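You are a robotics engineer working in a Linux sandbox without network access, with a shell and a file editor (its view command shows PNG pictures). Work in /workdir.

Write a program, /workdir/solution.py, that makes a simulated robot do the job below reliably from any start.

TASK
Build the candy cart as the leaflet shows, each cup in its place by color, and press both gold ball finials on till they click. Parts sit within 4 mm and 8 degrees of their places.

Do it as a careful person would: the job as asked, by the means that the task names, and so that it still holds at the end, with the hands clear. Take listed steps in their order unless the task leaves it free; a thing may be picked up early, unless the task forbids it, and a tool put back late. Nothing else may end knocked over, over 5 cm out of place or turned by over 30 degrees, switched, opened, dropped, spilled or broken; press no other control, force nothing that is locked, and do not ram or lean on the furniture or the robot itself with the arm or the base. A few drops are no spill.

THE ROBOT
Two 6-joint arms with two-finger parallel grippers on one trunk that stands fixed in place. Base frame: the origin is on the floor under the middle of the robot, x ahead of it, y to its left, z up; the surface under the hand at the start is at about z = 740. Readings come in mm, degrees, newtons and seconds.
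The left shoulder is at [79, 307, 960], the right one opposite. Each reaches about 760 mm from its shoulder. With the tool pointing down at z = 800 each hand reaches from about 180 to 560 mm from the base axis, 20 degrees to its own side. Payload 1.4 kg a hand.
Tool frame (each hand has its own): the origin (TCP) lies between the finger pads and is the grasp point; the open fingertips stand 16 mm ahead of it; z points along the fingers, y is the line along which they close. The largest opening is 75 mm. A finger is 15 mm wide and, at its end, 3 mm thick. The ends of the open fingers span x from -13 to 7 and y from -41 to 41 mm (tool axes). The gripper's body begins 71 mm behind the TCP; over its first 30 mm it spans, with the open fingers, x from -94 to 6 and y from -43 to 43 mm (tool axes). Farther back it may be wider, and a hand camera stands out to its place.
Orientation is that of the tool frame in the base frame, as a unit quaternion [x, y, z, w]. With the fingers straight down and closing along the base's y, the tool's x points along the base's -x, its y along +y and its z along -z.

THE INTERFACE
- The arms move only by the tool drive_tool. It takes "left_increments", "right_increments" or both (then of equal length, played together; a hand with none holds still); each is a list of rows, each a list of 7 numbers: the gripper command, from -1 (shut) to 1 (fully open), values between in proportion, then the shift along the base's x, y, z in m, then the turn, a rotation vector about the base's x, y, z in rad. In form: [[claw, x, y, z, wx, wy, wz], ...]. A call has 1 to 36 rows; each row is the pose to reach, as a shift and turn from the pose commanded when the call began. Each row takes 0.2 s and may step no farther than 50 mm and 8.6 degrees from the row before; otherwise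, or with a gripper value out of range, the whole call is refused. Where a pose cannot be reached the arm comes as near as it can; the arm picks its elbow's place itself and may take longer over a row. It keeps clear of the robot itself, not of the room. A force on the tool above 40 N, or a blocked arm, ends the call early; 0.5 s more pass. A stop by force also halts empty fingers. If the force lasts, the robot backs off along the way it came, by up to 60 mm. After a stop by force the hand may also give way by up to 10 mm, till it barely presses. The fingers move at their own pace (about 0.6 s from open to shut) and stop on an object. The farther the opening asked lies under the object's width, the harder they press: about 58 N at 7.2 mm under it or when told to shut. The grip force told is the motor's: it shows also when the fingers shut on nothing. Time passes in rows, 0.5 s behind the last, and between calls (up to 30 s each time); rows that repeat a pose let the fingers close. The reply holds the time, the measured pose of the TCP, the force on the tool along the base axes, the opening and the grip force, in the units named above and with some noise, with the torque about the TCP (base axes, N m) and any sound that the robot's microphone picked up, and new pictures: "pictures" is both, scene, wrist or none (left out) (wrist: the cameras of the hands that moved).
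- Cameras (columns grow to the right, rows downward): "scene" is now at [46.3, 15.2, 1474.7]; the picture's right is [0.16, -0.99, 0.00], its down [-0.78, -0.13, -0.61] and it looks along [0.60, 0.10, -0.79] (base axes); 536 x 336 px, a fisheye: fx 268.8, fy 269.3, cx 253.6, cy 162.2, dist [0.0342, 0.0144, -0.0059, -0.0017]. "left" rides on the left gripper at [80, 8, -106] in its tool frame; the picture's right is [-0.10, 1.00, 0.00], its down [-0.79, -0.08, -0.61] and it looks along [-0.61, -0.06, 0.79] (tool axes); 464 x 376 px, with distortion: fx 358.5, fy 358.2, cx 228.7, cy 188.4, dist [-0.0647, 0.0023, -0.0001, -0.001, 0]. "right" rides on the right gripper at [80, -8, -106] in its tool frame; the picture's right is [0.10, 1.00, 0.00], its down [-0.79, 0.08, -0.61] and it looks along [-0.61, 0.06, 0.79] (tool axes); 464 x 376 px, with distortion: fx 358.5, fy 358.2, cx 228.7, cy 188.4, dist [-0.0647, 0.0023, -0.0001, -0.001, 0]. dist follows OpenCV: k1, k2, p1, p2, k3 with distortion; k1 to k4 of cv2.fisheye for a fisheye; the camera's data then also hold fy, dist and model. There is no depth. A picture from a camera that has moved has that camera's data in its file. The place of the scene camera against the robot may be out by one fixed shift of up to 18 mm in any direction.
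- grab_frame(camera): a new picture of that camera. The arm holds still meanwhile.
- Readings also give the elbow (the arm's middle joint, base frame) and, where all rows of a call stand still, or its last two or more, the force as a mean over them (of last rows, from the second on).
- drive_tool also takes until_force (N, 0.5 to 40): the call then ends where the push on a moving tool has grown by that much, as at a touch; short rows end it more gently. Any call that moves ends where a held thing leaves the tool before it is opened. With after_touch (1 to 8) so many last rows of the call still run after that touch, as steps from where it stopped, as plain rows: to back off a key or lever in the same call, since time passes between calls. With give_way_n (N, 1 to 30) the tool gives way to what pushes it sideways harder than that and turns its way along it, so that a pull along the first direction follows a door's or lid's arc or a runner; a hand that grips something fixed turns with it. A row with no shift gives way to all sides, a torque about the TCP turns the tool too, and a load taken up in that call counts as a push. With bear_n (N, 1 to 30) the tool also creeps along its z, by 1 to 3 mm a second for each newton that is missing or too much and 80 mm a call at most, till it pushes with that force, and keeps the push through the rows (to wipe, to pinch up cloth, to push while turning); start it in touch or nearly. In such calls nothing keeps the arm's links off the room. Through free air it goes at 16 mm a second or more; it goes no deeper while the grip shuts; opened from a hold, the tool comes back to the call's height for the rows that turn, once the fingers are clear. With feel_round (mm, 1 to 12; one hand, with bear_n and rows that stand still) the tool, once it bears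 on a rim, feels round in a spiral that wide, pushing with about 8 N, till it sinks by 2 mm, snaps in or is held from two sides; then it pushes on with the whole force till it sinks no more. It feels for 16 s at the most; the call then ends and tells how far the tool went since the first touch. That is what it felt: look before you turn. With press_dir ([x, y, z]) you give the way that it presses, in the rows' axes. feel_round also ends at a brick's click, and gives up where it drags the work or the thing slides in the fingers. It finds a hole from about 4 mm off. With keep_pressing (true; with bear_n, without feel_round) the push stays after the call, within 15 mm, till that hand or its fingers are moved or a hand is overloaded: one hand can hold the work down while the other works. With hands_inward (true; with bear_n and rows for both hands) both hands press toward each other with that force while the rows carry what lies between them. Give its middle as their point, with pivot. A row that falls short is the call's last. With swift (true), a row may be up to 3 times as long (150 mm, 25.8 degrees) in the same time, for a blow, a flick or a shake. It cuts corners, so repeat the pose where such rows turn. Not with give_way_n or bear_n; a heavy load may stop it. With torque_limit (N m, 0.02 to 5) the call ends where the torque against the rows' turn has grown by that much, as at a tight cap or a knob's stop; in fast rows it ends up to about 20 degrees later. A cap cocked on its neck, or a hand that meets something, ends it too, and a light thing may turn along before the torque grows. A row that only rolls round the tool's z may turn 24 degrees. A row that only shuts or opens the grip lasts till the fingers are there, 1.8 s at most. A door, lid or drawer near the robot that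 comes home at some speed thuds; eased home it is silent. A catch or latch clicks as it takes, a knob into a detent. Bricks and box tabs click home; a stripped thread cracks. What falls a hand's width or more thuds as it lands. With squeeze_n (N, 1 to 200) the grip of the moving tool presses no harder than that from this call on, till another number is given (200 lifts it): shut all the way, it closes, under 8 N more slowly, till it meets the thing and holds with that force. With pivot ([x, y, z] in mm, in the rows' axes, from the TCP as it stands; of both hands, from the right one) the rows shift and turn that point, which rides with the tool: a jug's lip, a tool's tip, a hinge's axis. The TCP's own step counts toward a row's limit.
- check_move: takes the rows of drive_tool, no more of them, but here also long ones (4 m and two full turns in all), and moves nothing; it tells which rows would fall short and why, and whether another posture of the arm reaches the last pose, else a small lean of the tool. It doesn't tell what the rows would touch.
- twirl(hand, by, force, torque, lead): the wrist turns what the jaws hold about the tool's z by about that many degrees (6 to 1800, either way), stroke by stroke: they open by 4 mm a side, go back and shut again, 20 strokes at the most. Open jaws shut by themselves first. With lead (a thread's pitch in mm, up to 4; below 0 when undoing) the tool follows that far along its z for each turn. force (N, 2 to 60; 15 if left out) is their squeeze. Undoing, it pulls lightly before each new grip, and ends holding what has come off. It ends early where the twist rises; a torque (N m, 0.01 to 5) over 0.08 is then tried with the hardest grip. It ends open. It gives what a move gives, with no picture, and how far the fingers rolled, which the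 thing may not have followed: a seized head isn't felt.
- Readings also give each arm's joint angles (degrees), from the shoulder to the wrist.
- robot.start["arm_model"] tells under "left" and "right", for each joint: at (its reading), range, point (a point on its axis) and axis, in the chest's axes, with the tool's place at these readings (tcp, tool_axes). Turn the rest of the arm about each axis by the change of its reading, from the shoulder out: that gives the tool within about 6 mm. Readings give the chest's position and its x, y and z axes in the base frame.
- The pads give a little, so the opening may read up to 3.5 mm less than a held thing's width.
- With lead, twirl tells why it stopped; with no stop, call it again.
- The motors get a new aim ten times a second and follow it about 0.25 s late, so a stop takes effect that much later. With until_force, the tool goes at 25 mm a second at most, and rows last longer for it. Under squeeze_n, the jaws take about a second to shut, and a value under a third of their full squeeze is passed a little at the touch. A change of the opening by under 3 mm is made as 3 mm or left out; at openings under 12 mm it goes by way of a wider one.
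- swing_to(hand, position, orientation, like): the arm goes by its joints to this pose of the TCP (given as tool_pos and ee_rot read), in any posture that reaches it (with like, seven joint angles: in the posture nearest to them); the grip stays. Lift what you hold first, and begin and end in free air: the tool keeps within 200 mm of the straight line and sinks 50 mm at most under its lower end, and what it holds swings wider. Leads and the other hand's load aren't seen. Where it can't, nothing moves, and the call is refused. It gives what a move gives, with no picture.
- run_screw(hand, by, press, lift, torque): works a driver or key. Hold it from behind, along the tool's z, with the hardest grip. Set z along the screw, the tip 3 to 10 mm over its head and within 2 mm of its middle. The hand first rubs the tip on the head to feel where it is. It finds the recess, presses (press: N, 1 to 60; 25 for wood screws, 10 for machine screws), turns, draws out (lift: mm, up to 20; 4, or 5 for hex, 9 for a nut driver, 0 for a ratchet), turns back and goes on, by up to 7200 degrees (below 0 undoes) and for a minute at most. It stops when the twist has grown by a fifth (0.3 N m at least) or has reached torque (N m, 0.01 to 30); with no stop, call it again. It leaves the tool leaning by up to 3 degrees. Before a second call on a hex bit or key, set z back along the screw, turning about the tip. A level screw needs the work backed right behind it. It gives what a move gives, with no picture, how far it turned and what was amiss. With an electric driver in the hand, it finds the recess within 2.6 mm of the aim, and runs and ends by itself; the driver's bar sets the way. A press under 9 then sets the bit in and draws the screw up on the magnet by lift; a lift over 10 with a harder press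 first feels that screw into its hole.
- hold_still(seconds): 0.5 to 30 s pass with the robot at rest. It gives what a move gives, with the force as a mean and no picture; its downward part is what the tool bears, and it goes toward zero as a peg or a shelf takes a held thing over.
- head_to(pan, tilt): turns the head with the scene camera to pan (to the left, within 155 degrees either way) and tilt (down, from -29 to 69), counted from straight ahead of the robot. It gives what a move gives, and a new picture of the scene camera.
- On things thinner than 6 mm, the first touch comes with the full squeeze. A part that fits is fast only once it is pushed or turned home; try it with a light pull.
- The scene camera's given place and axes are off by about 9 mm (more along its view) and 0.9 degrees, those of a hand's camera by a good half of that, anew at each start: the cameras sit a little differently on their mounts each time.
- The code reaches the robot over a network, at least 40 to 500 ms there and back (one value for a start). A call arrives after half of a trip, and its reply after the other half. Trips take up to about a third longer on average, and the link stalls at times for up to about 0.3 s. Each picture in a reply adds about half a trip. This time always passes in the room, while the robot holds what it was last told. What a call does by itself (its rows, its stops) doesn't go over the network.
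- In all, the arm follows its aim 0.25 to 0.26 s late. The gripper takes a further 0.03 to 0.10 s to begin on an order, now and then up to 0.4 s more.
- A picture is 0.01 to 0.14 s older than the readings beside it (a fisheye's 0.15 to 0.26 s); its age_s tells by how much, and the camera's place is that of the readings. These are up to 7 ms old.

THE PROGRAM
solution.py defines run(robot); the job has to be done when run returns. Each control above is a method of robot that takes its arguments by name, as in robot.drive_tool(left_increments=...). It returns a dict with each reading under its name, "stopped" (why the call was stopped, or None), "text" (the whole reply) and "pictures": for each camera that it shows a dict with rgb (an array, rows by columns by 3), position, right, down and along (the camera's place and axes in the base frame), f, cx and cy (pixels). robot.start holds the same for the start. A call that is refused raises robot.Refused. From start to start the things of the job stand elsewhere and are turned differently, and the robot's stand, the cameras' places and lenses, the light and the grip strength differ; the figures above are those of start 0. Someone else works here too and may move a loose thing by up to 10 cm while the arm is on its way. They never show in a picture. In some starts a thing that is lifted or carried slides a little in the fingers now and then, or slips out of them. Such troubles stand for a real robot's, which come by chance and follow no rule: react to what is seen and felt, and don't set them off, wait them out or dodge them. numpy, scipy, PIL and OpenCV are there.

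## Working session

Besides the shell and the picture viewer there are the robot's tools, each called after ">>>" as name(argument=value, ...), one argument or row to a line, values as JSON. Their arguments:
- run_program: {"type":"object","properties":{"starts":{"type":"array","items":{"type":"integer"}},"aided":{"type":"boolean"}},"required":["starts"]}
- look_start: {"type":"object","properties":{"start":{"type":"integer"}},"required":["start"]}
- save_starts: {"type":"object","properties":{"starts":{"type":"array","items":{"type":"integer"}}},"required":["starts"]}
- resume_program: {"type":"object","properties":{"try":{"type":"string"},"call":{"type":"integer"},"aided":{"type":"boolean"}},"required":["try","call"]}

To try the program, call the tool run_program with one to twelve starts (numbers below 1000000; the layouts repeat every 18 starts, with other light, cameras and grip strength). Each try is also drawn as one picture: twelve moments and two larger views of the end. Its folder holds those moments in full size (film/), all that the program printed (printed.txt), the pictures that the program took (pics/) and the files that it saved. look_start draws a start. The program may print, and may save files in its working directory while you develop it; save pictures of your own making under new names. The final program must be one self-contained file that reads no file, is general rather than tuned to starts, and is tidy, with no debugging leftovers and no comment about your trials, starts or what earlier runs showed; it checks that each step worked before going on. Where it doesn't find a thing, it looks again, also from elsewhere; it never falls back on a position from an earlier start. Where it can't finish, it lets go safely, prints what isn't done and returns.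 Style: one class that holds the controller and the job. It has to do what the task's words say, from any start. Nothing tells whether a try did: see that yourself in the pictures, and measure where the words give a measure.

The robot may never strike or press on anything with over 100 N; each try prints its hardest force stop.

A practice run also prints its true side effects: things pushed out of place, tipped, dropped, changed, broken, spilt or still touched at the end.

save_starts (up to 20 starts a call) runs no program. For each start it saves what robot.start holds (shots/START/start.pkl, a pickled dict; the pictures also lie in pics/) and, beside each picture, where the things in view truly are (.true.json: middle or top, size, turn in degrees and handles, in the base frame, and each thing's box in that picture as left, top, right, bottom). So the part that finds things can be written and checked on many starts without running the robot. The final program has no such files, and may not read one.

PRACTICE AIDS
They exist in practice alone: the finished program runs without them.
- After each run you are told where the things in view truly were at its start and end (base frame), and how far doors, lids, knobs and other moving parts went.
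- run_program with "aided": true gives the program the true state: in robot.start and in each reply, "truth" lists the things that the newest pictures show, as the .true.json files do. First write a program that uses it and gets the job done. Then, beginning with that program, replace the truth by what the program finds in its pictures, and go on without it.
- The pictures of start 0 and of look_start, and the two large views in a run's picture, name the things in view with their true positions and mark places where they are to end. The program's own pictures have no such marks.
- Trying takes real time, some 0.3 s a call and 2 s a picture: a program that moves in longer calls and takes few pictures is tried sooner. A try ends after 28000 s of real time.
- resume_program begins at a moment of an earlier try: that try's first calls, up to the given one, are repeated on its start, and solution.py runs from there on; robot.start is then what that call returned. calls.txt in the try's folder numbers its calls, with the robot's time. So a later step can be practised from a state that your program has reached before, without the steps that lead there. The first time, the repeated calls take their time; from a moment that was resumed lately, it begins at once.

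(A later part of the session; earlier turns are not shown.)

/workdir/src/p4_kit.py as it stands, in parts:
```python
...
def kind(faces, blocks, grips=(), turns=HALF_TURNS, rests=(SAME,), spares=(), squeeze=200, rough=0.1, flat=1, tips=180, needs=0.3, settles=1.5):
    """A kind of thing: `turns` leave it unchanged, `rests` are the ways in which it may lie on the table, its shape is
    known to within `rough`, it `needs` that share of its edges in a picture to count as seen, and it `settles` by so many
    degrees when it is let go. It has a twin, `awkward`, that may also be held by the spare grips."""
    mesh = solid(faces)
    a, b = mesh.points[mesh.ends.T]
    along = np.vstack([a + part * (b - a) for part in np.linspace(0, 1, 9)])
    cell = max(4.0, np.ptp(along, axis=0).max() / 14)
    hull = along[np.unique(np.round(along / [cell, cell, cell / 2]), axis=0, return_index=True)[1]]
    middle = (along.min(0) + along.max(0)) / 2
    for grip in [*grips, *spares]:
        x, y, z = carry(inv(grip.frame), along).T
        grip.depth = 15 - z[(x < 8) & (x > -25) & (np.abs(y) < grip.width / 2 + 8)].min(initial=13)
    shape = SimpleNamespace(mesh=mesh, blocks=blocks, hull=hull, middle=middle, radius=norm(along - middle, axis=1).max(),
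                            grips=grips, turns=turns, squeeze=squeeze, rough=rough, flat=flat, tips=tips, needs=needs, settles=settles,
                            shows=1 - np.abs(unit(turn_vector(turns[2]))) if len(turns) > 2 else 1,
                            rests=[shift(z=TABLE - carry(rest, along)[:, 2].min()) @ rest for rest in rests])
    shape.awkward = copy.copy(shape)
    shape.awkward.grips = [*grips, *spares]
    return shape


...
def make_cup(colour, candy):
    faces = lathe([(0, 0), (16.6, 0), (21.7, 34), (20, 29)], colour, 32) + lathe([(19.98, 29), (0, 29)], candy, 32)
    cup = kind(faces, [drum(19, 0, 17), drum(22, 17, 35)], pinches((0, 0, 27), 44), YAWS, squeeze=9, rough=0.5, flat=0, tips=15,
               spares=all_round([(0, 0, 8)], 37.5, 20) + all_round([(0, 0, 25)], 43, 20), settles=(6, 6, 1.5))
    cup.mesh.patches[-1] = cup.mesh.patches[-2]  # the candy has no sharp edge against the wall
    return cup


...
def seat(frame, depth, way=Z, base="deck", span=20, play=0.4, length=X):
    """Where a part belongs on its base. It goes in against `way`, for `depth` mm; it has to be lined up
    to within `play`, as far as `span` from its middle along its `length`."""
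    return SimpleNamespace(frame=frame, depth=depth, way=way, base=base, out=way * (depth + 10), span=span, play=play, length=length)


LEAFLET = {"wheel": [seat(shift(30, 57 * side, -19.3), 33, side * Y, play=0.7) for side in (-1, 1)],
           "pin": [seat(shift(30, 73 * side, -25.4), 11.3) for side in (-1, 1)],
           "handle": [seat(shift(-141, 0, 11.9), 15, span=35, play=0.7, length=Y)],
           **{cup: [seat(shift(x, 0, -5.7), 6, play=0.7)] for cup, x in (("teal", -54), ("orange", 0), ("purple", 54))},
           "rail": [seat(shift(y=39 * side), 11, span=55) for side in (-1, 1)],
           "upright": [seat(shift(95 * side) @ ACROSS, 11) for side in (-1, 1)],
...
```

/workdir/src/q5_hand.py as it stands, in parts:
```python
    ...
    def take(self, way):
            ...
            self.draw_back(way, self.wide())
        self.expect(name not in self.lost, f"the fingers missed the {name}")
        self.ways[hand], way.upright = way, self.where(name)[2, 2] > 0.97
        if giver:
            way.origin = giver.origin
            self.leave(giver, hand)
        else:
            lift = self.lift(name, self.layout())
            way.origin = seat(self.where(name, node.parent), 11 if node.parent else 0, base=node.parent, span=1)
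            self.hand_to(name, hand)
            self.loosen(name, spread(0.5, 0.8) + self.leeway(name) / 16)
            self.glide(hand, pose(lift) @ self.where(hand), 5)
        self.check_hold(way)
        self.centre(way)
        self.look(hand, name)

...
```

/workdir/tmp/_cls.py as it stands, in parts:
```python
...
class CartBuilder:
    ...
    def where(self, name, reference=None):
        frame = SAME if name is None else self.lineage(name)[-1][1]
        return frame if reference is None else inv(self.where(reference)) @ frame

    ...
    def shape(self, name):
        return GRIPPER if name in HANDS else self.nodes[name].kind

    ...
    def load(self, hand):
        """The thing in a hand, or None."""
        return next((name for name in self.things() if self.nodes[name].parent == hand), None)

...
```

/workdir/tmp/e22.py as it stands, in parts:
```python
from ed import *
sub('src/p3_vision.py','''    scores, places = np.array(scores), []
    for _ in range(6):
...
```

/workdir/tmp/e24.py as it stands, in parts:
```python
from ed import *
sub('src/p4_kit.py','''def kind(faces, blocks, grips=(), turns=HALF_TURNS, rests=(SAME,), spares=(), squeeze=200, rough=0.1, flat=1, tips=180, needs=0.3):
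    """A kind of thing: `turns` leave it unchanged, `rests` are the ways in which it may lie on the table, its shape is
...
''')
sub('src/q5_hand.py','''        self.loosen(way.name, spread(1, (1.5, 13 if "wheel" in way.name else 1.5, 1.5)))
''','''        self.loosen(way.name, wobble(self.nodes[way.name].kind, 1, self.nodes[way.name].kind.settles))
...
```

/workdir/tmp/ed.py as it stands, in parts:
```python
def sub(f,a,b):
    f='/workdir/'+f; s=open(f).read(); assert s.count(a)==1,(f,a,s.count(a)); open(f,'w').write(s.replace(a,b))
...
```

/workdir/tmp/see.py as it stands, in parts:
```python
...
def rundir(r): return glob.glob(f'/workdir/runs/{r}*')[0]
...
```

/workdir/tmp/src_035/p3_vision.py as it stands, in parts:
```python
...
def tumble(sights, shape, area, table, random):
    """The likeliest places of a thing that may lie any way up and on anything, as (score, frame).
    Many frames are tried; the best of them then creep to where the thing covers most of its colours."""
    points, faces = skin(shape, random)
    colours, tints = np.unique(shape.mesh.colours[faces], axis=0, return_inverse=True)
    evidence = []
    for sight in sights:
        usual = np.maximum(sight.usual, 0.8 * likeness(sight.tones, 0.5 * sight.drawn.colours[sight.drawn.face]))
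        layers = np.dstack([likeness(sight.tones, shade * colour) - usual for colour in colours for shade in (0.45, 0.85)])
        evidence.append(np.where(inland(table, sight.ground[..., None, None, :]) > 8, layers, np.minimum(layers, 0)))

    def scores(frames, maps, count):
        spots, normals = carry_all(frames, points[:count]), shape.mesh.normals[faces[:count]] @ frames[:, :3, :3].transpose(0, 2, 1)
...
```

```bash
cd /workdir/tmp; cp -r ../src src_037; cat ed.py; cat > e26.py <<'EOF'
from ed import *
sub('src/p4_kit.py','''    cup.mesh.patches[-1] = cup.mesh.patches[-2]  # the candy has no sharp edge against the wall
''','''    cup.mesh.patches[-1] = cup.mesh.patches[-2]  # the candy has no sharp edge against the wall
    cup.mesh.colours[1:33] *= 2  # the wall stands out from what lies in the shade of the hand
''')
sub('src/p4_kit.py','''    shape = SimpleNamespace(mesh=mesh, blocks=blocks, hull=hull, middle=middle,''','''    shape = SimpleNamespace(mesh=mesh, colours=mesh.colours.copy(), blocks=blocks, hull=hull, middle=middle,''')
sub('src/p3_vision.py','np.unique(shape.mesh.colours[faces], axis=0','np.unique(shape.colours[faces], axis=0')
EOF
python3 e26.py; grep -n "board" ../runs/037_start72/dbg.txt | head -60 | cut -c1-170
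```

```text
def sub(f,a,b):
    f='/workdir/'+f; s=open(f).read(); assert s.count(a)==1,(f,a,s.count(a)); open(f,'w').write(s.replace(a,b))
def between(f,a,b,new):
    f='/workdir/'+f; s=open(f).read(); i=s.index(a); j=s.index(b,i) if b else len(s); open(f,'w').write(s[:i]+new+s[j:])
51:[103]  take board right #5 w4 cost 1.3 tilt 10 at [ 236.7 -240.5  795.9]
52:[106]  look r board:0.68/109/6/3.2
53:[109]  look r board:0.65/111/1/0.5
54:[119]  look r board:0.57/119/1/0.9 board:0.56/125/0/0.8
73:[162]  look r stand:0.87/206/6/2.7 board:0.60/118/0/0.4 board:0.60/118/0/0.5
74:[164]  look r stand:0.87/196/1/0.4 board:0.59/119/0/0.1 board:0.58/124/0/2.0
77:[171]  look r stand:0.87/188/1/0.5 board:0.59/118/1/0.8 board:0.59/119/0/1.0
78:[175]   swing board 1.8 1 [-0.  -0.3 14.1  0.7] -> [-0.1 -1.4  9.7  0.4]
82:[182]  look r stand:0.87/209/0/0.4 board:0.60/118/0/0.1 board:0.60/117/0/0.2
83:[183]  look l stand:0.85/211/4/2.0 board:0.48/94/0/1.7 board:0.49/97/0/2.3
84:[185]  look r stand:0.86/202/1/0.3 board:0.60/118/0/0.3 board:0.60/118/0/0.3
85:[186]  look l stand:0.85/203/3/1.9 board:0.50/94/1/1.4 board:0.49/101/0/1.3
86:[190]   swing board 1.8 2 [-0.2  0.  14.   1.6] -> [ 1.2 -4.6 10.1  1. ]
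87:[192]  look r stand:0.85/219/1/0.5 board:0.61/118/0/0.4 board:0.60/119/0/0.5
88:[193]  look l stand:0.83/208/3/1.9 board:0.43/96/0/0.7 board:0.40/94/2/2.4
90:[196]  look r stand:0.86/207/3/1.0 board:0.61/117/0/0.3 board:0.61/117/0/0.3
91:[197]  look l stand:0.87/206/3/2.1 board:0.47/96/0/0.8 board:0.49/98/0/1.3
92:[202]  look r stand:0.87/205/3/1.1 board:0.58/120/0/0.4 board:0.60/118/0/0.5
93:[203]  look l stand:0.86/204/3/2.2 board:0.47/92/0/1.2 board:0.47/94/0/2.0
94:[207]   swing board 1.8 3 [ 0.3  0.2 13.4  4.1] -> [ 0.8 -3.8 10.   0.7]
95:[209]  look r stand:0.85/215/0/0.3 board:0.61/117/0/0.6 board:0.61/118/0/0.7
96:[210]  look l stand:0.84/208/4/2.5 board:0.44/99/0/0.6 board:0.41/94/0/1.0
98:[213]  look r stand:0.86/204/1/0.5 board:0.61/117/0/0.6 board:0.61/118/0/0.6
99:[214]  look l stand:0.85/216/3/2.2 board:0.47/96/1/1.0 board:0.42/91/1/1.8
100:[217]  look r stand:0.87/201/2/0.9 board:0.60/117/0/0.5 board:0.59/120/0/0.5
101:[218]  look l stand:0.86/207/3/2.2 board:0.47/100/1/1.6 board:0.45/96/1/1.2
102:[224]   swing board 2.5 4 [ 0.2 -0.1 13.2  3.8] -> [ 0.7 -3.2 10.1  1. ]
103:[226]  look r stand:0.86/209/1/0.4 board:0.62/118/0/0.5 board:0.61/120/0/0.6
104:[227]  look l stand:0.84/210/3/2.2 board:0.45/94/0/1.0 board:0.39/93/1/1.8
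106:[230]  look r stand:0.87/207/0/0.3 board:0.58/126/0/0.4 board:0.59/123/0/0.5
107:[231]  look l stand:0.85/214/3/2.1 board:0.48/96/1/0.9 board:0.47/96/0/1.2
108:[234]  look r stand:0.86/196/3/1.0 board:0.57/125/0/0.3 board:0.57/126/0/0.4
109:[235]  look l stand:0.85/209/3/2.1 board:0.48/97/0/1.5 board:0.46/99/0/2.2
110:[239]  look r stand:0.85/209/0/0.3 board:0.57/125/0/0.5 board:0.56/128/0/0.5
111:[240]  look l stand:0.83/209/3/2.1 board:0.43/96/0/0.1 board:0.39/96/0/1.6
114:[244]  look r stand:0.86/209/2/0.9 board:0.59/125/0/0.5 board:0.58/128/0/0.5
115:[245]  look l stand:0.86/212/6/3.7 board:0.44/94/2/0.7 board:0.39/92/1/2.4
116:[247]  look r stand:0.86/207/1/0.6 board:0.58/127/0/0.7 board:0.58/126/0/0.7
117:[248]  look l stand:0.87/206/3/2.8 board:0.45/95/0/0.7 board:0.43/96/0/1.5
118:[253]  look r stand:0.87/207/1/0.5 board:0.57/125/0/0.6 board:0.56/127/0/0.6
119:[254]  look l stand:0.85/210/3/2.6 board:0.43/91/0/0.7 board:0.42/96/1/1.3
120:[257]   swing board 1.8 6 [-0.1 -0.2 13.2  3.7] -> [ 1.4 -6.7 10.1  1. ]
121:[259]  look r stand:0.85/214/1/0.4 board:0.58/124/0/0.2 board:0.58/126/0/0.2
122:[260]  look l stand:0.85/205/3/2.7 board:0.45/97/0/0.2 board:0.44/92/2/2.3
124:[263]  look r stand:0.87/202/1/0.6 board:0.59/124/0/0.4 board:0.59/124/0/0.6
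125:[264]  look l stand:0.87/210/3/2.5 board:0.50/90/0/0.6 board:0.50/91/0/1.1
126:[269]  look r stand:0.87/206/1/0.6 board:0.57/125/0/0.5 board:0.56/126/0/0.6
127:[270]  look l stand:0.87/207/3/2.3 board:0.49/94/0/0.5 board:0.42/97/1/1.5
128:[272]   swing board 3 7 [ 0.2  0.3 13.5  5.3] -> [ 1.6 -5.   9.8  1.8]
129:[274]  look r stand:0.85/220/0/0.4 board:0.58/125/0/0.6 board:0.58/127/0/0.7
130:[275]  look l stand:0.85/206/3/2.5 board:0.43/92/0/1.1 board:0.41/93/2/1.7
132:[278]  look r stand:0.86/205/0/0.2 board:0.59/125/0/0.5 board:0.59/124/0/0.5
133:[279]  look l stand:0.86/212/3/2.2 board:0.49/97/0/0.8 board:0.48/96/0/0.9
134:[283]  look r stand:0.85/205/2/1.0 board:0.56/125/0/0.7 board:0.55/127/0/0.8
135:[284]  look l stand:0.87/201/3/2.2 board:0.50/95/1/1.3 board:0.47/96/1/2.4
136:[292]   swing board 1.8 8 [-0.7  1.4 14.1  4.9] -> [ 2.4 -3.8 10.3  1. ]
137:[294]  look r stand:0.85/207/1/0.6 board:0.57/127/0/0.2 board:0.56/126/0/0.1
138:[295]  look l stand:0.84/205/3/2.4 board:0.45/93/0/0.8 board:0.44/95/0/0.9
141:[299]  look r stand:0.86/217/2/0.9 board:0.59/126/0/0.6 board:0.59/127/0/0.6
142:[300]  look l stand:0.84/116/3/2.2 board:0.50/74/0/1.0 board:0.48/70/0/1.3
```

```bash
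cd /workdir/tmp; sed -n '51,58p;70,81p;150,200p' ../runs/037_start72/dbg.txt | cut -c1-150 | grep -v "^\[[0-9]*\]  look l stand"; cat z.py | head -5; OMP_NUM_THREADS=1 python3 z.py 037_start72 106:stand+board@45 171:stand+board@45 209:stand+board@45 210:stand+board@45
```

```text
[103]  take board right #5 w4 cost 1.3 tilt 10 at [ 236.7 -240.5  795.9]
[106]  look r board:0.68/109/6/3.2
[109]  look r board:0.65/111/1/0.5
[119]  look r board:0.57/119/1/0.9 board:0.56/125/0/0.8
[119]   held 3.1 [ 0.2  0.   0.4 -0.   0.5 -0.1]
[124]  look l pin 2:0.60/39/1/1.8 stand:0.83/564/41/6.4
[128]  look l pin 2:0.65/36/1/0.4 stand:0.80/602/21/3.3
[137]  look l pin 2:0.43/68/2/2.5 pin 2:0.44/68/0/2.8
[158]  look l deck:0.70/654/0/0.5 pin 2:0.50/49/5/3.6
[158] ** put pin 2 l deck x2 [ 0.5  0.2 -1.   1.9]
[158] == step pin t=311
[162]  look r stand:0.87/206/6/2.7 board:0.60/118/0/0.4 board:0.60/118/0/0.5
[164]  look r stand:0.87/196/1/0.4 board:0.59/119/0/0.1 board:0.58/124/0/2.0
[167]   adv 7.0 [ 0.2 -0.2 13.   0.7] -> [ 0.3 -1.2  9.4  0.6] 9.4
[168]   adv 2.0 [ 0.3 -1.2  9.4  0.6] -> [ 0.5 -1.   9.1  0.6] 9.1
[171]  look r stand:0.87/188/1/0.5 board:0.59/118/1/0.8 board:0.59/119/0/1.0
[175]   swing board 1.8 1 [-0.  -0.3 14.1  0.7] -> [-0.1 -1.4  9.7  0.4]
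[176]   adv 7.0 [-0.1 -1.4  9.7  0.4] -> [ 0.3 -1.   9.5  0.3] 9.5
[177]   adv 2.0 [ 0.3 -1.   9.5  0.3] -> [-0.1 -1.1  9.2  0.4] 9.2
[181]   watch ['right', 'left'] [ 355.2 -106.1  868.9] [-0.5 -0.5 -0.7]
[313]   adv 7.0 [ 1.2 -6.1 10.   1.2] -> [ 1.2 -8.  10.3  1.1] 10.3
[316]  look r stand:0.85/206/0/0.3 board:0.58/126/0/0.7 board:0.58/126/0/0.7
[321]  look r stand:0.87/202/2/0.9 board:0.55/124/0/0.6 board:0.54/126/0/0.8
[326]   swing board 1.8 10 [ 0.  -0.5 13.3  2.7] -> [ 1.1 -2.5  9.9  0.3]
[328]  look r stand:0.85/205/1/0.6 board:0.57/125/0/0.6 board:0.56/128/0/0.8
[329]   adv 7.0 [ 1.1 -2.5  9.9  0.3] -> [ 0.6 -3.9 10.1  0.6] 10.1
[332]  look r stand:0.86/207/0/0.1 board:0.57/127/0/0.4 board:0.57/129/0/0.5
[336]   swing board 3.5 11 [ 0.4  0.1 13.2  1. ] -> [ 2.9 -5.9 10.1  0.9]
[338]  look r stand:0.84/214/1/0.6 board:0.58/125/0/0.6 board:0.58/125/0/0.6
[339]   adv 7.0 [ 2.9 -5.9 10.1  0.9] -> [ 2.7 -5.6 10.3  1.1] 10.3
[340] !! TROUBLE the board won't go in
[340] == step pin t=589
[342] !! TROUBLE the right arm has no free way
[342] == step pin t=598
[343] !! TROUBLE the right arm has no free way
[343] == step pin t=606
[344] !! TROUBLE the right arm has no free way
[344] == step pin t=614
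[347]  look r board:0.52/125/0/0.7 board:0.52/126/0/0.7
[352]  look r board:0.42/108/4/5.7
[352] ** put board r None x14 [-4.4 -3.8  0.   0.6]
[352]  take pin 1 left #10 w12.7 cost 6.1 tilt 10 at [ 207.9 -125.8  771.8]
[356]  look l pin 1:0.66/50/2/1.8
[359]  look l pin 1:0.59/56/2/1.5
[370]  look l pin 1:0.58/39/6/7.3 pin 1:0.63/43/2/5.4
[370]   held 11.2 [ 1.9  0.1  1.1 -0.2 -5.3 -0. ]
[372]  look l deck:0.74/782/7/1.6 pin 1:0.63/37/0/2.7 pin 1:0.66/39/1/3.3
[374]  look l deck:0.82/372/1/0.5 pin 1:0.59/41/0/3.0 pin 1:0.61/42/0/3.2
[381]   adv 7.3 [-0.   0.6 13.2  0.4] -> [-0.5 -0.7 12.   0.4] 12.0
[384]  look l deck:0.81/369/10/2.0 pin 1:0.60/43/0/3.2 pin 1:0.62/44/0/3.4
[391]   swing pin 1 1.8 1 [ 0.   0.3 12.8  1.2] -> [-0.2  0.6 13.   0.4]
[392]   adv 7.3 [-0.2  0.6 13.   0.4] -> [-0.3  1.1 12.2  0.5] 12.2
[395]   watch ['left', 'right'] [ 239.6 -279.8  909.6] [ 0.2  0.7 -0.7]
[396]  look l deck:0.80/379/2/0.8 pin 1:0.53/43/0/2.5 pin 1:0.59/41/0/3.5
[397]  look r deck:0.60/423/10/4.8 pin 1:0.31/16/0/1.7
[399]  look l deck:0.83/364/6/1.4 pin 1:0.61/41/0/3.9 pin 1:0.64/42/0/4.1
[400]  look r deck:0.61/421/0/0.9 pin 1:0.44/13/0/0.9
[408]   swing pin 1 1.8 2 [-0.1  0.1 13.2  0.3] -> [2.1 3.  4.4 0.8]
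[410]  look l deck:0.72/764/3/1.4 pin 1:0.63/35/0/3.5 pin 1:0.62/37/0/3.9
[411]  look r deck:0.59/389/0/0.8 pin 1:0.00/0/0/0.0
[411]   adv 7.3 [2.1 3.  4.4 0.8] -> [-0.4  1.3  1.7  0.7] 1.7
[413]  look l deck:0.72/749/3/1.2 pin 1:0.63/34/0/3.8 pin 1:0.64/35/0/4.0
[414]  look r deck:0.61/395/2/0.6 pin 1:0.00/0/0/0.0
[414]   adv 2.3 [-0.4  1.3  1.7  0.7] -> [-0.3  1.4  0.6  0.8] 0.6
[415]  look l deck:0.72/758/1/0.3 pin 1:0.63/34/0/3.7 pin 1:0.67/34/0/1.9
[416]  look r deck:0.60/389/1/0.4 pin 1:0.00/0/0/0.0
"""z.py run n:focus[+others][@halfsize] ... : zoom on the focus thing, raw and with the belief"""
from see import *
ims=[]
for a in sys.argv[2:]:
    a,_,crop=a.partition('@'); n,_,names=a.partition(':'); n=int(n); d=rundir(sys.argv[1]); h=int(crop or 45)
```

View /tmp/see.png

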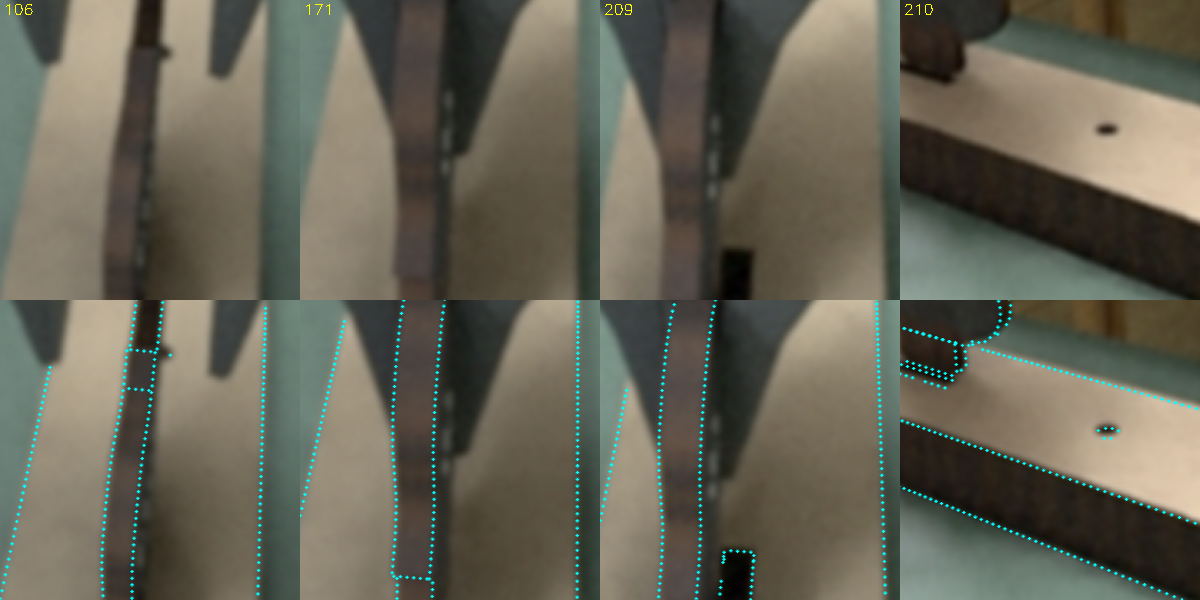

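```bash
cd /workdir/tmp; cat > mv.py <<'EOF'
"""mv.py run lo hi : joint moves"""
from see import *
def moves(run):
    out=[]
    with open(rundir(run)+'/moves.pkl','rb') as f:
        while True:
            try: out.append(pickle.load(f))
            except EOFError: return out
if __name__=='__main__':
    np.set_printoptions(precision=2,suppress=True,linewidth=200)
    for m in moves(sys.argv[1]):
        if int(sys.argv[2])<=m['n']<=int(sys.argv[3]):
            p=np.array(m['path']); print(m['n'],m['hand'][0],m['who'],len(p),'want',p[-1]-m['q0'],'miss',m['q']-p[-1],'aim-q',m['aim']-m['q'])
            last=m
    print('q',last['q'],'lag',last['lag'],'sag',last['sag'])
EOF
python3 mv.py 037_start72 163 176; python3 mv.py 037_start72 204 209; cat ../src/p5_arm.py | head -80
```

```text
163 r glide<line_up 1 want [ 0.66  2.51  0.03 -1.98  0.4   0.2 ] miss [ 0.08 -0.   -0.22 -0.05  0.02  0.28] aim-q [ 0.2   0.51 -0.03 -0.11  0.35  0.15]
165 r nudge<line_up 1 want [ 0.    0.71  0.    0.    0.   -2.53] miss [-0.07  0.25 -0.25 -0.03 -0.09  0.17] aim-q [ 0.15  0.25  0.06  0.24  0.11 -0.46]
166 r nudge<line_up 1 want [0.   0.   0.   0.   0.24 1.25] miss [-0.08  0.06  0.02 -0.01  0.    0.13] aim-q [ 0.17 -0.26 -0.17  0.23  0.38  0.18]
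167 r glide<advance 1 want [ 0.02  1.    0.95 -2.35  0.03  0.62] miss [ 0.03 -0.09 -0.65  1.34 -0.03  0.06] aim-q [ 0.06  0.5   1.01 -1.48  0.04  0.19]
168 r glide<advance 1 want [-0.02  1.21  1.21 -3.02  0.02 -0.05] miss [-0.06 -1.12 -1.2   2.94 -0.03 -0.03] aim-q [ 0.19  1.53  1.56 -3.07  0.04 -0.37]
169 r glide<insert 1 want [-0.02 -1.23 -0.7   1.93  0.   -0.01] miss [-0.01 -0.24 -0.04 -0.18 -0.07 -0.14] aim-q [ 0.14 -0.6  -0.61  0.75  0.1   0.08]
170 r glide<line_up 1 want [ 0.03 -0.02  0.56 -0.7   0.09  0.14] miss [ 0.13  0.17 -0.39  0.12  0.19  0.11] aim-q [-0.06 -0.36  0.75 -0.25  0.19  0.14]
172 r nudge<line_up 1 want [ 0.    0.47  0.    0.   -0.13 -1.39] miss [ 0.07  0.21 -0.3   0.02 -0.1   0.14] aim-q [ 0.01  0.17  0.26  0.16 -0.27 -0.58]
173 r nudge<line_up 1 want [-0.37  0.    0.    0.    0.    1.48] miss [ 0.31  0.01  0.09 -0.12  0.11  0.33] aim-q [-0.42 -0.32 -0.07  0.3  -0.09 -0.15]
174 r nudge<line_up 1 want [-0.21  0.    0.    0.    0.   -0.21] miss [-0.06  0.04 -0.17  0.33 -0.1  -0.32] aim-q [-0.15 -0.35  0.17 -0.13  0.09 -0.26]
175 r glide<swing 33 want [-0.14  0.3   0.96 -1.88 -0.26  0.2 ] miss [-0.07  0.1   0.    0.3  -0.09 -0.38] aim-q [ 0.25  0.35 -0.3  -0.52  0.35 -0.09]
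176 r glide<advance 1 want [-0.12  0.47  0.41 -1.17  0.04 -0.4 ] miss [-0.09 -0.51 -0.32  1.06 -0.1   0.02] aim-q [-0.1   0.81  0.86 -1.26  0.07 -0.49]
q [ 24.81  -4.47 150.89  29.33  80.69 -67.78] lag [0.18 0.62 0.51 0.35 0.35 0.31] sag [-0.02 -0.32  0.03  0.14  0.01 -0.16]
204 r nudge<line_up 1 want [ 0.    0.    0.    0.    0.15 -0.88] miss [-0.14  0.23 -0.18 -0.06  0.11 -0.6 ] aim-q [ 0.09 -0.4   0.31  0.05  0.2  -0.11]
205 r nudge<line_up 1 want [ 0.    0.    0.    0.   -0.1   1.45] miss [-0.17  0.13 -0.07  0.07 -0.39 -0.06] aim-q [ 0.14 -0.35  0.23 -0.07 -0.05  0.39]
206 r nudge<line_up 1 want [0.  0.  0.  0.  0.2 0. ] miss [ 0.04  0.04  0.03 -0.1   0.16  0.03] aim-q [-0.04 -0.28  0.15  0.08  0.24 -0.09]
207 r glide<swing 33 want [-0.24  0.82  0.3  -1.64  0.    3.69] miss [ 0.08 -0.24  0.21  0.62 -0.11 -0.03] aim-q [-0.26  0.76 -0.37 -1.   -0.34 -0.46]
208 r glide<advance 1 want [-0.13  0.87  0.16 -1.64  0.12  0.16] miss [ 0.12 -0.83 -0.15  1.64  0.03  0.06] aim-q [-0.26  1.2   0.83 -2.01  0.28  0.29]
q [ 25.21  -4.58 150.99  29.79  81.03 -67.42] lag [0.18 0.61 0.51 0.38 0.35 0.42] sag [-0.01 -0.25  0.17  0.   -0.   -0.07]
# ---------------------------------------------------------------- the arms

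HANDS = ("left", "right")
OTHER = {"left": "right", "right": "left"}
JOINTS = [0, 1, 3, 4, 5, 6]
FAR, HOVER = 60.0, 10.0
STIFFNESS = np.array([80, 80, 80, 12, 12, 12]) * 1000.0


def read_tool(reply, hand):
    return pose(reply[hand + "_tool_pos"], Rotation.from_quat(reply[hand + "_ee_rot"]).as_matrix())


def chain(mounts, postures):
    """The frames of the six links and of the tool, for each row of joint angles."""
    frames, frame = [], SAME
    for mount, angles in zip(mounts, np.radians(np.atleast_2d(postures)).T):
        spin = np.tile(SAME, (len(angles), 1, 1))
        spin[:, 0, 0] = spin[:, 1, 1] = np.cos(angles)
        spin[:, 1, 0], spin[:, 0, 1] = np.sin(angles), -np.sin(angles)
        frame = frame @ mount @ spin
        frames.append(frame)
    return np.stack(frames + [frame @ mounts[6]], 1)


def bends(arm, tools):
    """The six angles by which an arm of the drawn size is bent when its tool is at these frames."""
    wrist = tools[:, :3, :3] @ arm.wrist + tools[:, :3, 3] - arm.foot
    swing = np.arctan2(wrist[:, 1], wrist[:, 0])
    outward = np.c_[np.cos(swing), np.sin(swing), np.zeros(len(swing))]
    across, along = tools[:, :3, 0], tools[:, :3, 2]
    pitch = np.arctan2((along * outward).sum(1), -along[:, 2])
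    side = np.arcsin(np.clip(outward[:, 0] * along[:, 1] - outward[:, 1] * along[:, 0], -1, 1))
    inward = -np.cos(pitch)[:, None] * outward - np.sin(pitch)[:, None] * Z
    roll = np.arctan2((across * np.cross(along, inward)).sum(1), (across * inward).sum(1))
    offset, upper, fore, link = arm.lengths
    out, up = norm(wrist[:, :2], axis=1) - offset - link * np.sin(pitch), wrist[:, 2] + link * np.cos(pitch)
    span = np.hypot(out, up)
    elbow = np.arccos(np.clip((upper ** 2 + fore ** 2 - span ** 2) / (2 * upper * fore), -1, 1))
    shoulder = np.arctan2(up, out) + np.arccos(np.clip((upper ** 2 + span ** 2 - fore ** 2) / (2 * upper * span), -1, 1))
    return np.degrees(np.c_[swing, shoulder, elbow, pitch - shoulder - elbow, side, roll])


def solve(arm, mounts, tools):
    """Joint angles for these tool frames, and the room that they keep from the joints' ends and from the full stretch
    (in degrees; below 0: out of reach)."""
    aims = tools = np.reshape(tools, (-1, 4, 4))
    middle = arm.limits.mean(1)
    for _ in range(4):
        postures = wrap(arm.start + arm.signs * (bends(arm, aims) - arm.bent) - middle) + middle
        miss = inv(chain(mounts, postures)[:, 6]) @ tools
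        aims = aims @ miss
    room = np.minimum(postures - arm.limits[:, 0], arm.limits[:, 1] - postures).min(1)
    room = np.minimum(room, (180 - bends(arm, aims)[:, 2]) ** 2 / 100)
    return postures, np.where(norm(miss[:, :3, 3], axis=1) < 1, room, -99)


def make_arm(start, hand):
    """An arm's chain of mounts, and balls that enclose it as (link, place on the link, radius)."""
    model, chest = start["arm_model"][hand], pose(start["chest position"], np.transpose(start["chest axes"]))
    posture, points = np.array(model["at"])[JOINTS], carry(chest, model["point"])[JOINTS]
    axes = unit(np.array(model["axis"])[JOINTS] @ chest[:3, :3].T)
    tool = chest @ pose(model["tcp"], Rotation.from_matrix(np.transpose(model["tool_axes"])).as_matrix())
    links = [pose(point) @ aligning(Z, axis) for point, axis in zip(points, axes)]
    mounts = [inv(a) @ b @ turn(Z, -angle) for a, b, angle in zip([SAME] + links, links + [tool], [*posture, 0])]
    _, shoulder, elbow, knuckle, motor, housing = points
    wrist, foot = housing + axes[5] * (axes[5] @ (motor - housing)), np.r_[points[0, :2], shoulder[2]]
    arm = SimpleNamespace(mounts=mounts, start=posture, limits=np.array(model["range"])[JOINTS], foot=foot,
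                          wrist=carry(inv(tool), wrist), lengths=norm(np.diff([foot, shoulder, elbow, knuckle, wrist], axis=0), axis=1))
    arm.bent = bends(arm, tool[None])[0]
    arm.signs = np.sign(np.diag(wrap(bends(arm, chain(mounts, posture + np.eye(6))[:, 6]) - arm.bent)))
    rise = np.cross(unit(knuckle - elbow), axes[2])
    balls = [(1, shoulder + part * (elbow - shoulder), 46) for part in np.linspace(0, 1, 6)]
    balls += [(2, elbow + part * (knuckle - elbow) + 60 * (1 - part) * rise, 46) for part in np.linspace(0, 1, 7)]
    balls += [(3, wrist + 1.3 * (motor - wrist), 42), (3, (knuckle + motor) / 2, 42), (3, wrist, 40)]
    arm.balls = [(link, carry(inv(links[link]), point), radius) for link, point, radius in balls]
    return arm


@functools.cache
```

```bash
cd /workdir/tmp; cat > e27.py <<'EOF'
from ed import *
sub('src/q5_hand.py','''            way.origin = seat(self.where(name, node.parent), 11 if node.parent else 0, base=node.parent, span=1)
''','''            depth = min(LEAFLET[name.split()[0]][0].depth, 11) if node.parent else 0
            way.origin = seat(self.where(name, node.parent), depth, base=node.parent)
''')
EOF
python3 e27.py; cat st.py | head -30; python3 st.py 036; python3 st.py 037; cat x_dev.py | head -120
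```

```text
import glob,re,sys,collections
R=collections.defaultdict(list); how=collections.defaultdict(collections.Counter)
for d in sorted(glob.glob('/workdir/runs/*')):
    if d.split('/')[-1][:3]<sys.argv[1]: continue
    try: L=open(d+'/dbg.txt').read().splitlines()
    except: continue
    grip=None; ev=[]
    for l in L:
        m=re.search(r' take (\w+) ?\d? (\w+) #(\d+)',l)
        if m: ev=[]; grip=m[3]
        if ' watch' in l: ev.append('W2' if "', '" in l else 'W1')
        if ' swing ' in l or ' adv ' in l: ev.append(l)
        m=re.search(r'\*\* put (\w+) ?\d? (\w) (\w+) x(\d+)',l) or re.search(r"TROUBLE the (\w+) ?\d? (w)(on't) go in()",l)
        if m and m[3]!='None':
            w=''.join(e[1] for e in ev if e[0]=='W')
            R[m[1]].append((m[4] or 'F')+(f'w{w}' if w else '')+(f'#{grip}' if m[1]=='pin' else '')); ev=[]
for k,v in R.items(): print(k,' '.join(v))
wheel 2 1 1 1 1 1 2 2 8w22 2 2 1 1 1 2 2 1 1 1 1 1 1 1 1
pin 1#8 3w2#7 1#7 Fw222#0 11w222#0 2#9 2#18 2#1 Fw222#10 1#15 2#0 3w2#1 2#9 1#7 2#5 3w2#10 2#9 1#11 2#9 8w22#7 1#0 1#17 1#13 1#9 4w2#1 2#0 2#9
handle 1 1 1 1 1 1 1 1 1 1 1 1
teal 1 1 1 1 1 1 1 1 1 1 1 1
orange 1 1 1 2 1 1 1 1 1 1 1 1
purple 1 1 1 2 1 1 1 1 1 2 1 2
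rail 1 2 1 2 1 1 2 3w2 1 1 1 1 1 1 2 2 1 1 1 2 2 2 1 1
upright 4w2 1 2 1 1 1 2 2 2 1 2 4w1 1 2 1 3w2 2 1 3w2 2 3w2 1 2 1
canopy 1w2 1w2 1w2 1w2 1w2 2w2 3w2 2w2 2w2 3w2 1w2 2w2
ball 1 1 1 1 1 1 1 1 1 1 1 1 1 5w2 1 1 1 1 2 1 1 1 1 1
board 1 1 1 1 1 1 Fw222 2 2 1 3w2 2 3w2
wheel 1 1 2 2 1 1 1 1 1 1 1 1
pin 2#5 3w2#10 2#9 1#11 2#9 8w22#7 1#0 1#17 1#13 1#9 4w2#1 2#0 2#9
board Fw222 2 2 1 3w2 2 3w2
handle 1 1 1 1 1 1
teal 1 1 1 1 1 1
orange 1 1 1 1 1 1
purple 1 1 1 2 1 2
rail 1 1 2 2 1 1 1 2 2 2 1 1
upright 1 2 1 3w2 2 1 3w2 2 3w2 1 2 1
canopy 3w2 2w2 2w2 3w2 1w2 2w2
ball 1 5w2 1 1 1 1 2 1 1 1 1 1
import pickle, json, os, time, traceback
np.set_printoptions(precision=1, suppress=True, linewidth=200)
CFG = json.load(open('/workdir/tmp/cfg.json'))
class Stop(Exception): pass
class Proxy:
    def __init__(s, robot, n=0): s.r = robot; s.n = n; s.start = robot.start; s.Refused = robot.Refused; s.last = robot.start; s.t = 0
    def __getattr__(s, k):
        f = getattr(s.r, k)
        def g(**kw):
            r = f(**kw); s.n += 1; s.last = r; s.t = r.get('t', s.t)
            odd = {x: r[x] for x in r if 'sound' in x or 'heard' in x or 'reach' in x}
            if r.get('stopped') or odd or 'click' in r['text'] or 'thud' in r['text']: s.log('!!', r.get('stopped'), odd, [l for l in r['text'].splitlines() if 'click' in l or 'thud' in l])
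            return r
        return g
    def log(s, *a):
        with open('dbg.txt', 'a') as f: print(f'[{s.n}]', *a, file=f)
class Dev(CartBuilder):
    def save(s, tag):
        d = {k: v for k, v in s.__dict__.items() if k not in ('robot', 'nodes', 'latest')}
        d['nodes'] = {n: SimpleNamespace(**{**x.__dict__, 'kind': bool(x.kind)}) for n, x in s.nodes.items()}
        pickle.dump(d, open(f'{tag}.pkl', 'wb'))
    def mark(s, what): s.robot.log('==', what, f't={s.robot.t:.0f}'); s.save(f'ck{s.robot.n}')
    def restore(s, path):
        s.mishaps={h:[] for h in HANDS}; s.__dict__.update(pickle.load(open(path, 'rb')))
        for n, x in s.nodes.items(): x.kind = KINDS[n.split()[0]] if x.kind else None
    def snap(s, camera):
        v = super().snap(camera); n = s.robot.n
        pickle.dump(s.robot.last, open(f'pic{n}.pkl', 'wb')); s.save(f'pre{n}'); return v
    def look(s, camera, *names):
        s.notes = []; s.named = names; r = super().look(camera, *names); s.robot.log(' look', camera[0], ' '.join(s.notes)); s.notes = None; s.save(f'post{s.robot.n}'); return r
    def match(s, view, name, slack=0.0):
        r = super().match(view, name, slack)
        if getattr(s, 'notes', None) is not None and (name in s.named or r.count >= 20 and (merit(r) < r.needed or r.strain > 20)):
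            s.notes.append(f'{name}:{r.score:.2f}/{r.count}/{r.strain:.0f}/{norm(step_between(s.where(name, view.camera), r.frame)[:3]):.1f}')
        return r
    def follow(s, hand, postures, pace=40.0, learn=0.3, strain=0):
        import sys; a = s.arms[hand]; q0, aim0, lag, sag = a.posture, a.aim, a.lag, a.sag; r = super().follow(hand, postures, pace, learn, strain)
        f = sys._getframe(1); who = f.f_code.co_name + '<' + f.f_back.f_code.co_name
        with open('moves.pkl', 'ab') as o: pickle.dump(dict(n=s.robot.n, hand=hand, q0=q0, aim0=aim0, lag=lag, sag=sag, path=np.array(postures), pace=pace, learn=learn, strain=strain, aim=a.aim, q=a.posture, who=who, load=s.load(hand), halted=bool(r['halted']), mounts=a.mounts if s.robot.n < 6 else None), o)
        return r
    def rel(s, name, place): return np.r_[s.where(name, place.base)[:3, 3] - place.frame[:3, 3], s.offset(name, place)[2]]
    def swing(s, way, place, start, size, phase):
        r0 = s.rel(way.name, place); super().swing(way, place, start, size, phase); s.robot.log('  swing', way.name, size, phase, r0, '->', s.rel(way.name, place))
    def advance(s, way, place, out):
        r0 = s.rel(way.name, place); r = super().advance(way, place, out); s.robot.log('  adv', f'{out:.1f}', r0, '->', s.rel(way.name, place), f'{r:.1f}'); return r
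    def press(s, way, place):
        n = s.robot.n; c = softness(s.mounts(way.hand), s.arms[way.hand].posture)[0]; r0 = s.rel(way.name, place); r = super().press(way, place)
        s.robot.log('  press', r, f'F{3 * (s.robot.n - n - 1)} soft {c:.1f}', r0, '->', s.rel(way.name, place)); return r
    def meeting(s, way, hold, onward):
        t = time.process_time(); w, offer = super().meeting(way, hold, onward)
        s.robot.log('  meet', way.hand, way.number, f'{way.cost:.1f} -> {w.cost:.1f}', getattr(w, 'number', None), None if offer is None else (offer[:3, 3], offer[:3, 2]), f'{time.process_time() - t:.0f}s'); return w, offer
    def line_up(s, way, place): s.tries += 1; super().line_up(way, place)
    def watch(s, way, place, side): super().watch(way, place, side); T = s.where(OTHER[way.hand]); s.robot.log('  watch', way.cameras, T[:3, 3], T[:3, 2])
    def find(s, name, views, *a):
        old = s.where(name); r = super().find(name, views, *a); T = s.where(name)
        if old[2, 3] < 4000 or not r or s.sited: s.robot.log('!! find' if gap(old, T)[0] > 10 or not r else '  find', name, len(views), r, old[:3, 3], '->', T[:3, 3], T[:3, 2])
        return r
    def take(s, way, *a):
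        T = s.where(way.name) @ way.hold; s.tries = 0
        s.robot.log(' take', way.name, way.hand, f'#{way.number} w{way.grip.width} cost {way.cost:.1f} tilt {np.degrees(np.arccos(-T[2, 2])):.0f} at', T[:3, 3]); super().take(way, *a)
        s.robot.log('  held', s.arms[way.hand].width, step_between(SAME, s.where(way.name, way.hand) @ way.hold) * [1, 1, 1, 57.3, 57.3, 57.3])
    def insert(s, way, place):
        super().insert(way, place); s.robot.log('  in hand', step_between(SAME, s.where(way.name, way.hand) @ way.hold) * [1, 1, 1, 57.3, 57.3, 57.3])
    def put(s, way, place): super().put(way, place); s.robot.log('** put', way.name, way.hand[0], place.base, f'x{s.tries}', s.rel(way.name, place))
    def go(s, hand, tool):
        name = s.load(hand)
        if name and name in s.drops:
            s.drops.remove(name); (goal,), _ = s.postures(hand, tool)
            path = next((p for p in (s.route(hand, goal, m) for m in (25, 12, 6)) if p is not None), None)
            if path is not None:
                fine = s.divide(hand, [s.arms[hand].posture] + list(path), 15, 4); k = int(len(fine) * s.dice.random() ** 1.5) + 1
                s.follow(hand, fine[:k]); s.robot.log('!! DROP', name, f'{k}/{len(fine)}', s.where(name)[:3, 3]); s.dropped = name
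                s.set_fingers(hand, s.arms[hand].width + 9); s.set_fingers(hand, 0); raise RuntimeError('dropped')
        super().go(hand, tool)
    def sway(s, names, kept): super().sway([n for n in names if n not in s.fakes], kept)
    def search(s, name):
        super().search(name); T = s.where(name); s.robot.log('!! at', name, s.nodes[name].parent, carry(T, s.nodes[name].kind.middle), 'x', T[:3, 0], 'y', T[:3, 1], 'z', T[:3, 2])
    def step(s):
        if CFG.get('drop') and s.troubles >= 5 and not s.ways:
            part, names, seats = s.next_seats(); name = s.dropped if s.dropped in names else names[0]; s.robot.log('!! GAVE UP', name)
            if part in ('upright', 'canopy') or 'deck' in s.lost or len(s.fakes) > 2: raise Stop
            s.fakes.append(name); s.lost.pop(name, None); s.seats[name] = next(k for k, p in enumerate(LEAFLET[part]) if p is seats[-1]); s.troubles = 0
        if CFG.get('drop') and 'deck' in s.nodes and s.next_seats()[0] is None and s.fakes: raise Stop
        part = s.next_seats()[0] if 'deck' in s.nodes else 'survey'; s.mark(f'step {part}')
        if part == CFG.get('stop', 0): raise Stop
        try: return super().step()
        except RuntimeError as e: s.robot.log('!! TROUBLE', e); raise
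def run(robot):
    t = time.time()
    if robot.start.get('t', 9) < 1 and len(robot.start['pictures']) == 3: 
        b = Dev(Proxy(robot)); b.resumed = False; b.dice = np.random.default_rng(int(robot.start['pictures']['scene']['rgb'].sum())); b.fakes = []; b.dropped = None
        b.drops = [NAMES[p][b.dice.integers(len(NAMES[p]))] for p in NAMES if b.dice.random() < CFG.get('drop', {}).get(p, 0)]
    else: b = Dev.__new__(Dev); b.robot = Proxy(robot, CFG['call']); b.restore(f"/workdir/runs/{CFG['try']}/ck{CFG['call']}.pkl"); b.resumed = True
    try:
        if b.resumed and CFG.get('exec'): exec(CFG['exec'], globals(), {'b': b})
        b.build()
    except Stop: pass
    except Exception: b.robot.log('!!', traceback.format_exc()[-700:])
    b.mark('end'); b.robot.log('** real', round(time.time() - t), 'cpu', round(time.process_time()))
```

```bash
cd /workdir/tmp; for r in 036_start67 036_start69 037_start85; do echo $r; grep -E "take pin|swing pin|put pin|won't|held 1[01]|in hand" ../runs/$r/dbg.txt | awk '/take pin/{p=1} p{print} /put pin/{p=0}' | cut -c1-110 | sed 's/  */ /g'; done
```

```text
036_start67
[113] take pin 2 left #7 w12.7 cost 3.0 tilt 40 at [534.7 -6.8 766.6]
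[127] held 11.3 [-0.9 -0. 1. -0. -1.6 0. ]
[142] in hand [-0.1 -0. 0.7 0.1 -3.4 -0. ]
[146] ** put pin 2 l deck x1 [-0.5 -0.4 -0.7 1.5]
[146] take pin 1 right #0 w12.7 cost 2.6 tilt 30 at [ 248.9 -294. 767.4]
[160] held 11.0 [-1.1 -0. -1.7 -0. -0.5 -0. ]
[180] swing pin 1 1.8 1 [-0.4 -0.3 14.1 0.3] -> [ 1.4 -0.6 11.8 0.8]
[192] swing pin 1 1.8 2 [-0.2 0.2 12.7 0. ] -> [ 0.8 0.3 11.2 0.2]
[208] swing pin 1 1.8 3 [-0.2 0.5 13.2 0.8] -> [ 0.8 0.8 11.7 0.5]
[219] swing pin 1 2.5 4 [-0.2 0.2 13.1 0.5] -> [ 2.5 0.6 11.1 0.4]
[246] swing pin 1 1.8 6 [-0.4 0.2 13.2 0.7] -> [ 1.6 -1.1 11.1 0.5]
[260] swing pin 1 3 7 [ 0.2 0.1 12.7 0.3] -> [ 0.8 -2.1 12.2 0.2]
[282] swing pin 1 1.8 8 [-0.7 -0.1 13.3 0.4] -> [ 4.9 -0.5 9.6 1. ]
[313] swing pin 1 2.5 9 [-0.1 -0.6 14.2 0.9] -> [ 5.8 -1.5 8.7 0.9]
[331] swing pin 1 1.8 10 [-0.5 -0.3 13.7 0.4] -> [ 1.4 -0.8 11.6 0.5]
[352] swing pin 1 3.5 11 [ 0.1 0.1 14. 0.6] -> [3.6 2.4 9. 0.4]
[356] !! TROUBLE the pin 1 won't go in
[365] ** put pin 1 r None x12 [0.4 1. 0. 0. ]
[365] take pin 1 right #0 w12.7 cost 2.5 tilt 30 at [ 248.8 -293.6 767.4]
[374] held 11.0 [-0.6 0. -0.7 -0.1 -0.6 -0. ]
[398] swing pin 1 1.8 1 [ 0.3 0.6 12.6 0.8] -> [ 0.9 -1.7 12.8 0.2]
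[417] swing pin 1 1.8 2 [ 0.3 0. 13.3 0.9] -> [ 1.1 -0.1 12.1 0.2]
[433] swing pin 1 1.8 3 [-0. 0.4 13.4 0.7] -> [ 1.8 0.7 11.6 0.1]
[454] swing pin 1 2.5 4 [-0.2 -0.5 14.7 0.6] -> [ 2.2 0.4 11.2 0.4]
[486] swing pin 1 1.8 6 [-0.2 -0.3 12.6 1. ] -> [ 2.3 -1.6 11.5 0.3]
[500] swing pin 1 3 7 [ 0.1 -0.2 12.4 0.9] -> [ 2.1 -2.2 12. 0.8]
[518] swing pin 1 1.8 8 [ 0.1 0.3 12.9 0.6] -> [ 0.7 0.2 12.4 0.3]
[534] swing pin 1 2.5 9 [ 0.3 0. 15.2 0.4] -> [ 0.3 -1.9 12.5 0.7]
[543] swing pin 1 1.8 10 [-0. -0.3 14.1 0.3] -> [2.3 0.2 5.2 1. ]
[554] in hand [-0.4 0. -0.8 -0.2 -1.9 -0.1]
[559] ** put pin 1 r deck x11 [ 0.8 -0.1 -0.2 1.5]
036_start69
[134] take pin 1 left #1 w12.7 cost 3.6 tilt 20 at [427.8 163.6 768. ]
[148] held 11.0 [-0.1 -0. -0.2 0. -1.8 -0. ]
[173] swing pin 1 1.8 1 [ 0.5 -0. 12.8 0.5] -> [ 2.4 -4.2 6.8 1.1]
[177] in hand [ 1.1 -0. -0.6 -0. -3.3 -0. ]
[181] ** put pin 1 l deck x2 [ 0.1 -1.1 0.5 1.9]
[181] take pin 2 left #10 w12.7 cost 3.3 tilt 10 at [413.2 27. 771.9]
[196] held 11.3 [-0.2 0. -0.5 0. -2.4 -0. ]
[233] swing pin 2 1.8 1 [-0.5 -0.4 13.3 0.5] -> [-3.5 -1.7 9.3 0.4]
[260] swing pin 2 1.8 2 [ 0.3 0.1 14.5 1.1] -> [-2. 0.5 10.5 0.5]
[275] swing pin 2 1.8 3 [-0.9 0.1 14.3 0.9] -> [-1. 0.2 10.6 0.8]
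[290] swing pin 2 2.5 4 [-0.4 0.6 13.6 0.6] -> [ 0.5 -1.2 6.9 0.4]
[347] swing pin 2 1.8 6 [-0.4 -0.3 13.2 0.6] -> [-1.5 -0.9 10.5 0.3]
[373] swing pin 2 3 7 [-2.2 0.4 13.7 0.8] -> [-3.7 -2.4 6.6 0.4]
[393] swing pin 2 1.8 8 [-0.4 -0.2 13.8 0.8] -> [-0.7 0.4 11.4 0.5]
[418] swing pin 2 2.5 9 [-0.2 -0.2 13.1 0. ] -> [-2.2 0.9 10. 0.8]
[434] swing pin 2 1.8 10 [-0.4 0.1 13.3 0.7] -> [-3.6 -0.9 7.3 0.4]
[452] swing pin 2 3.5 11 [-0. 0.1 13.7 0.8] -> [0. 3.3 7.3 0.5]
[464] !! TROUBLE the pin 2 won't go in
[473] ** put pin 2 l None x12 [0. 0. 0. 0.]
[489] take pin 2 right #44 w29 cost 6.5 tilt 0 at [362.2 -3.1 758. ]
[502] take pin 2 left #15 w12.7 cost 5.7 tilt 75 at [ 468.6 -150.1 1001.4]
[517] ** put pin 2 r None x0 [-0.8 1.4 0. 0.1]
[531] take pin 2 right #43 w29 cost 7.2 tilt 0 at [360. 0.5 758.2]
[544] take pin 2 left #15 w12.7 cost 5.5 tilt 81 at [ 419.3 -143.8 898.4]
[558] held 11.0 [-1.2 -0. -1.7 0. 0.8 -0. ]
[574] in hand [-0.8 -0. -2.8 0.2 0.2 0.2]
[578] ** put pin 2 l deck x1 [-0. 0.1 -0.2 1.3]
037_start85
[135] take pin 1 left #7 w12.7 cost 3.2 tilt 40 at [535.4 -7.9 766.6]
[151] held 11.2 [-1.5 -0. 1. -0. -0.6 0. ]
[167] swing pin 1 1.8 1 [-0.2 -0.2 12.9 0.5] -> [-1.1 -1.1 12.6 0.1]
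[180] swing pin 1 1.8 2 [-0.1 -0.2 12.9 0.8] -> [-0.4 0.2 12.1 0.3]
[190] swing pin 1 1.8 3 [-0.1 -0.2 14.4 0.2] -> [ 0.1 2.3 11.8 0.9]
[200] swing pin 1 2.5 4 [-0. -0.2 13.6 0.4] -> [-1.4 1.2 11.3 0.5]
[230] swing pin 1 1.8 6 [ 0.1 0.3 12.9 0.5] -> [ 0.2 -0.8 11.9 0.1]
[242] swing pin 1 3 7 [ 0.3 0.3 13.9 0.9] -> [ 0.3 -1. 8.5 0.7]
[253] in hand [ 0.3 0.1 -0.4 -0.1 -3.7 0. ]
[258] ** put pin 1 l deck x8 [ 0.4 0.4 -0.9 1.4]
[258] take pin 2 right #0 w12.7 cost 2.5 tilt 30 at [ 250.4 -292.6 767.4]
[271] held 11.0 [ 1.3 -0. 0.2 0. -0.2 0. ]
[281] in hand [ 1.7 -0. 0.1 -0. -0.3 -0. ]
[285] ** put pin 2 r deck x1 [ 0.6 -0.5 0. 1.7]
```

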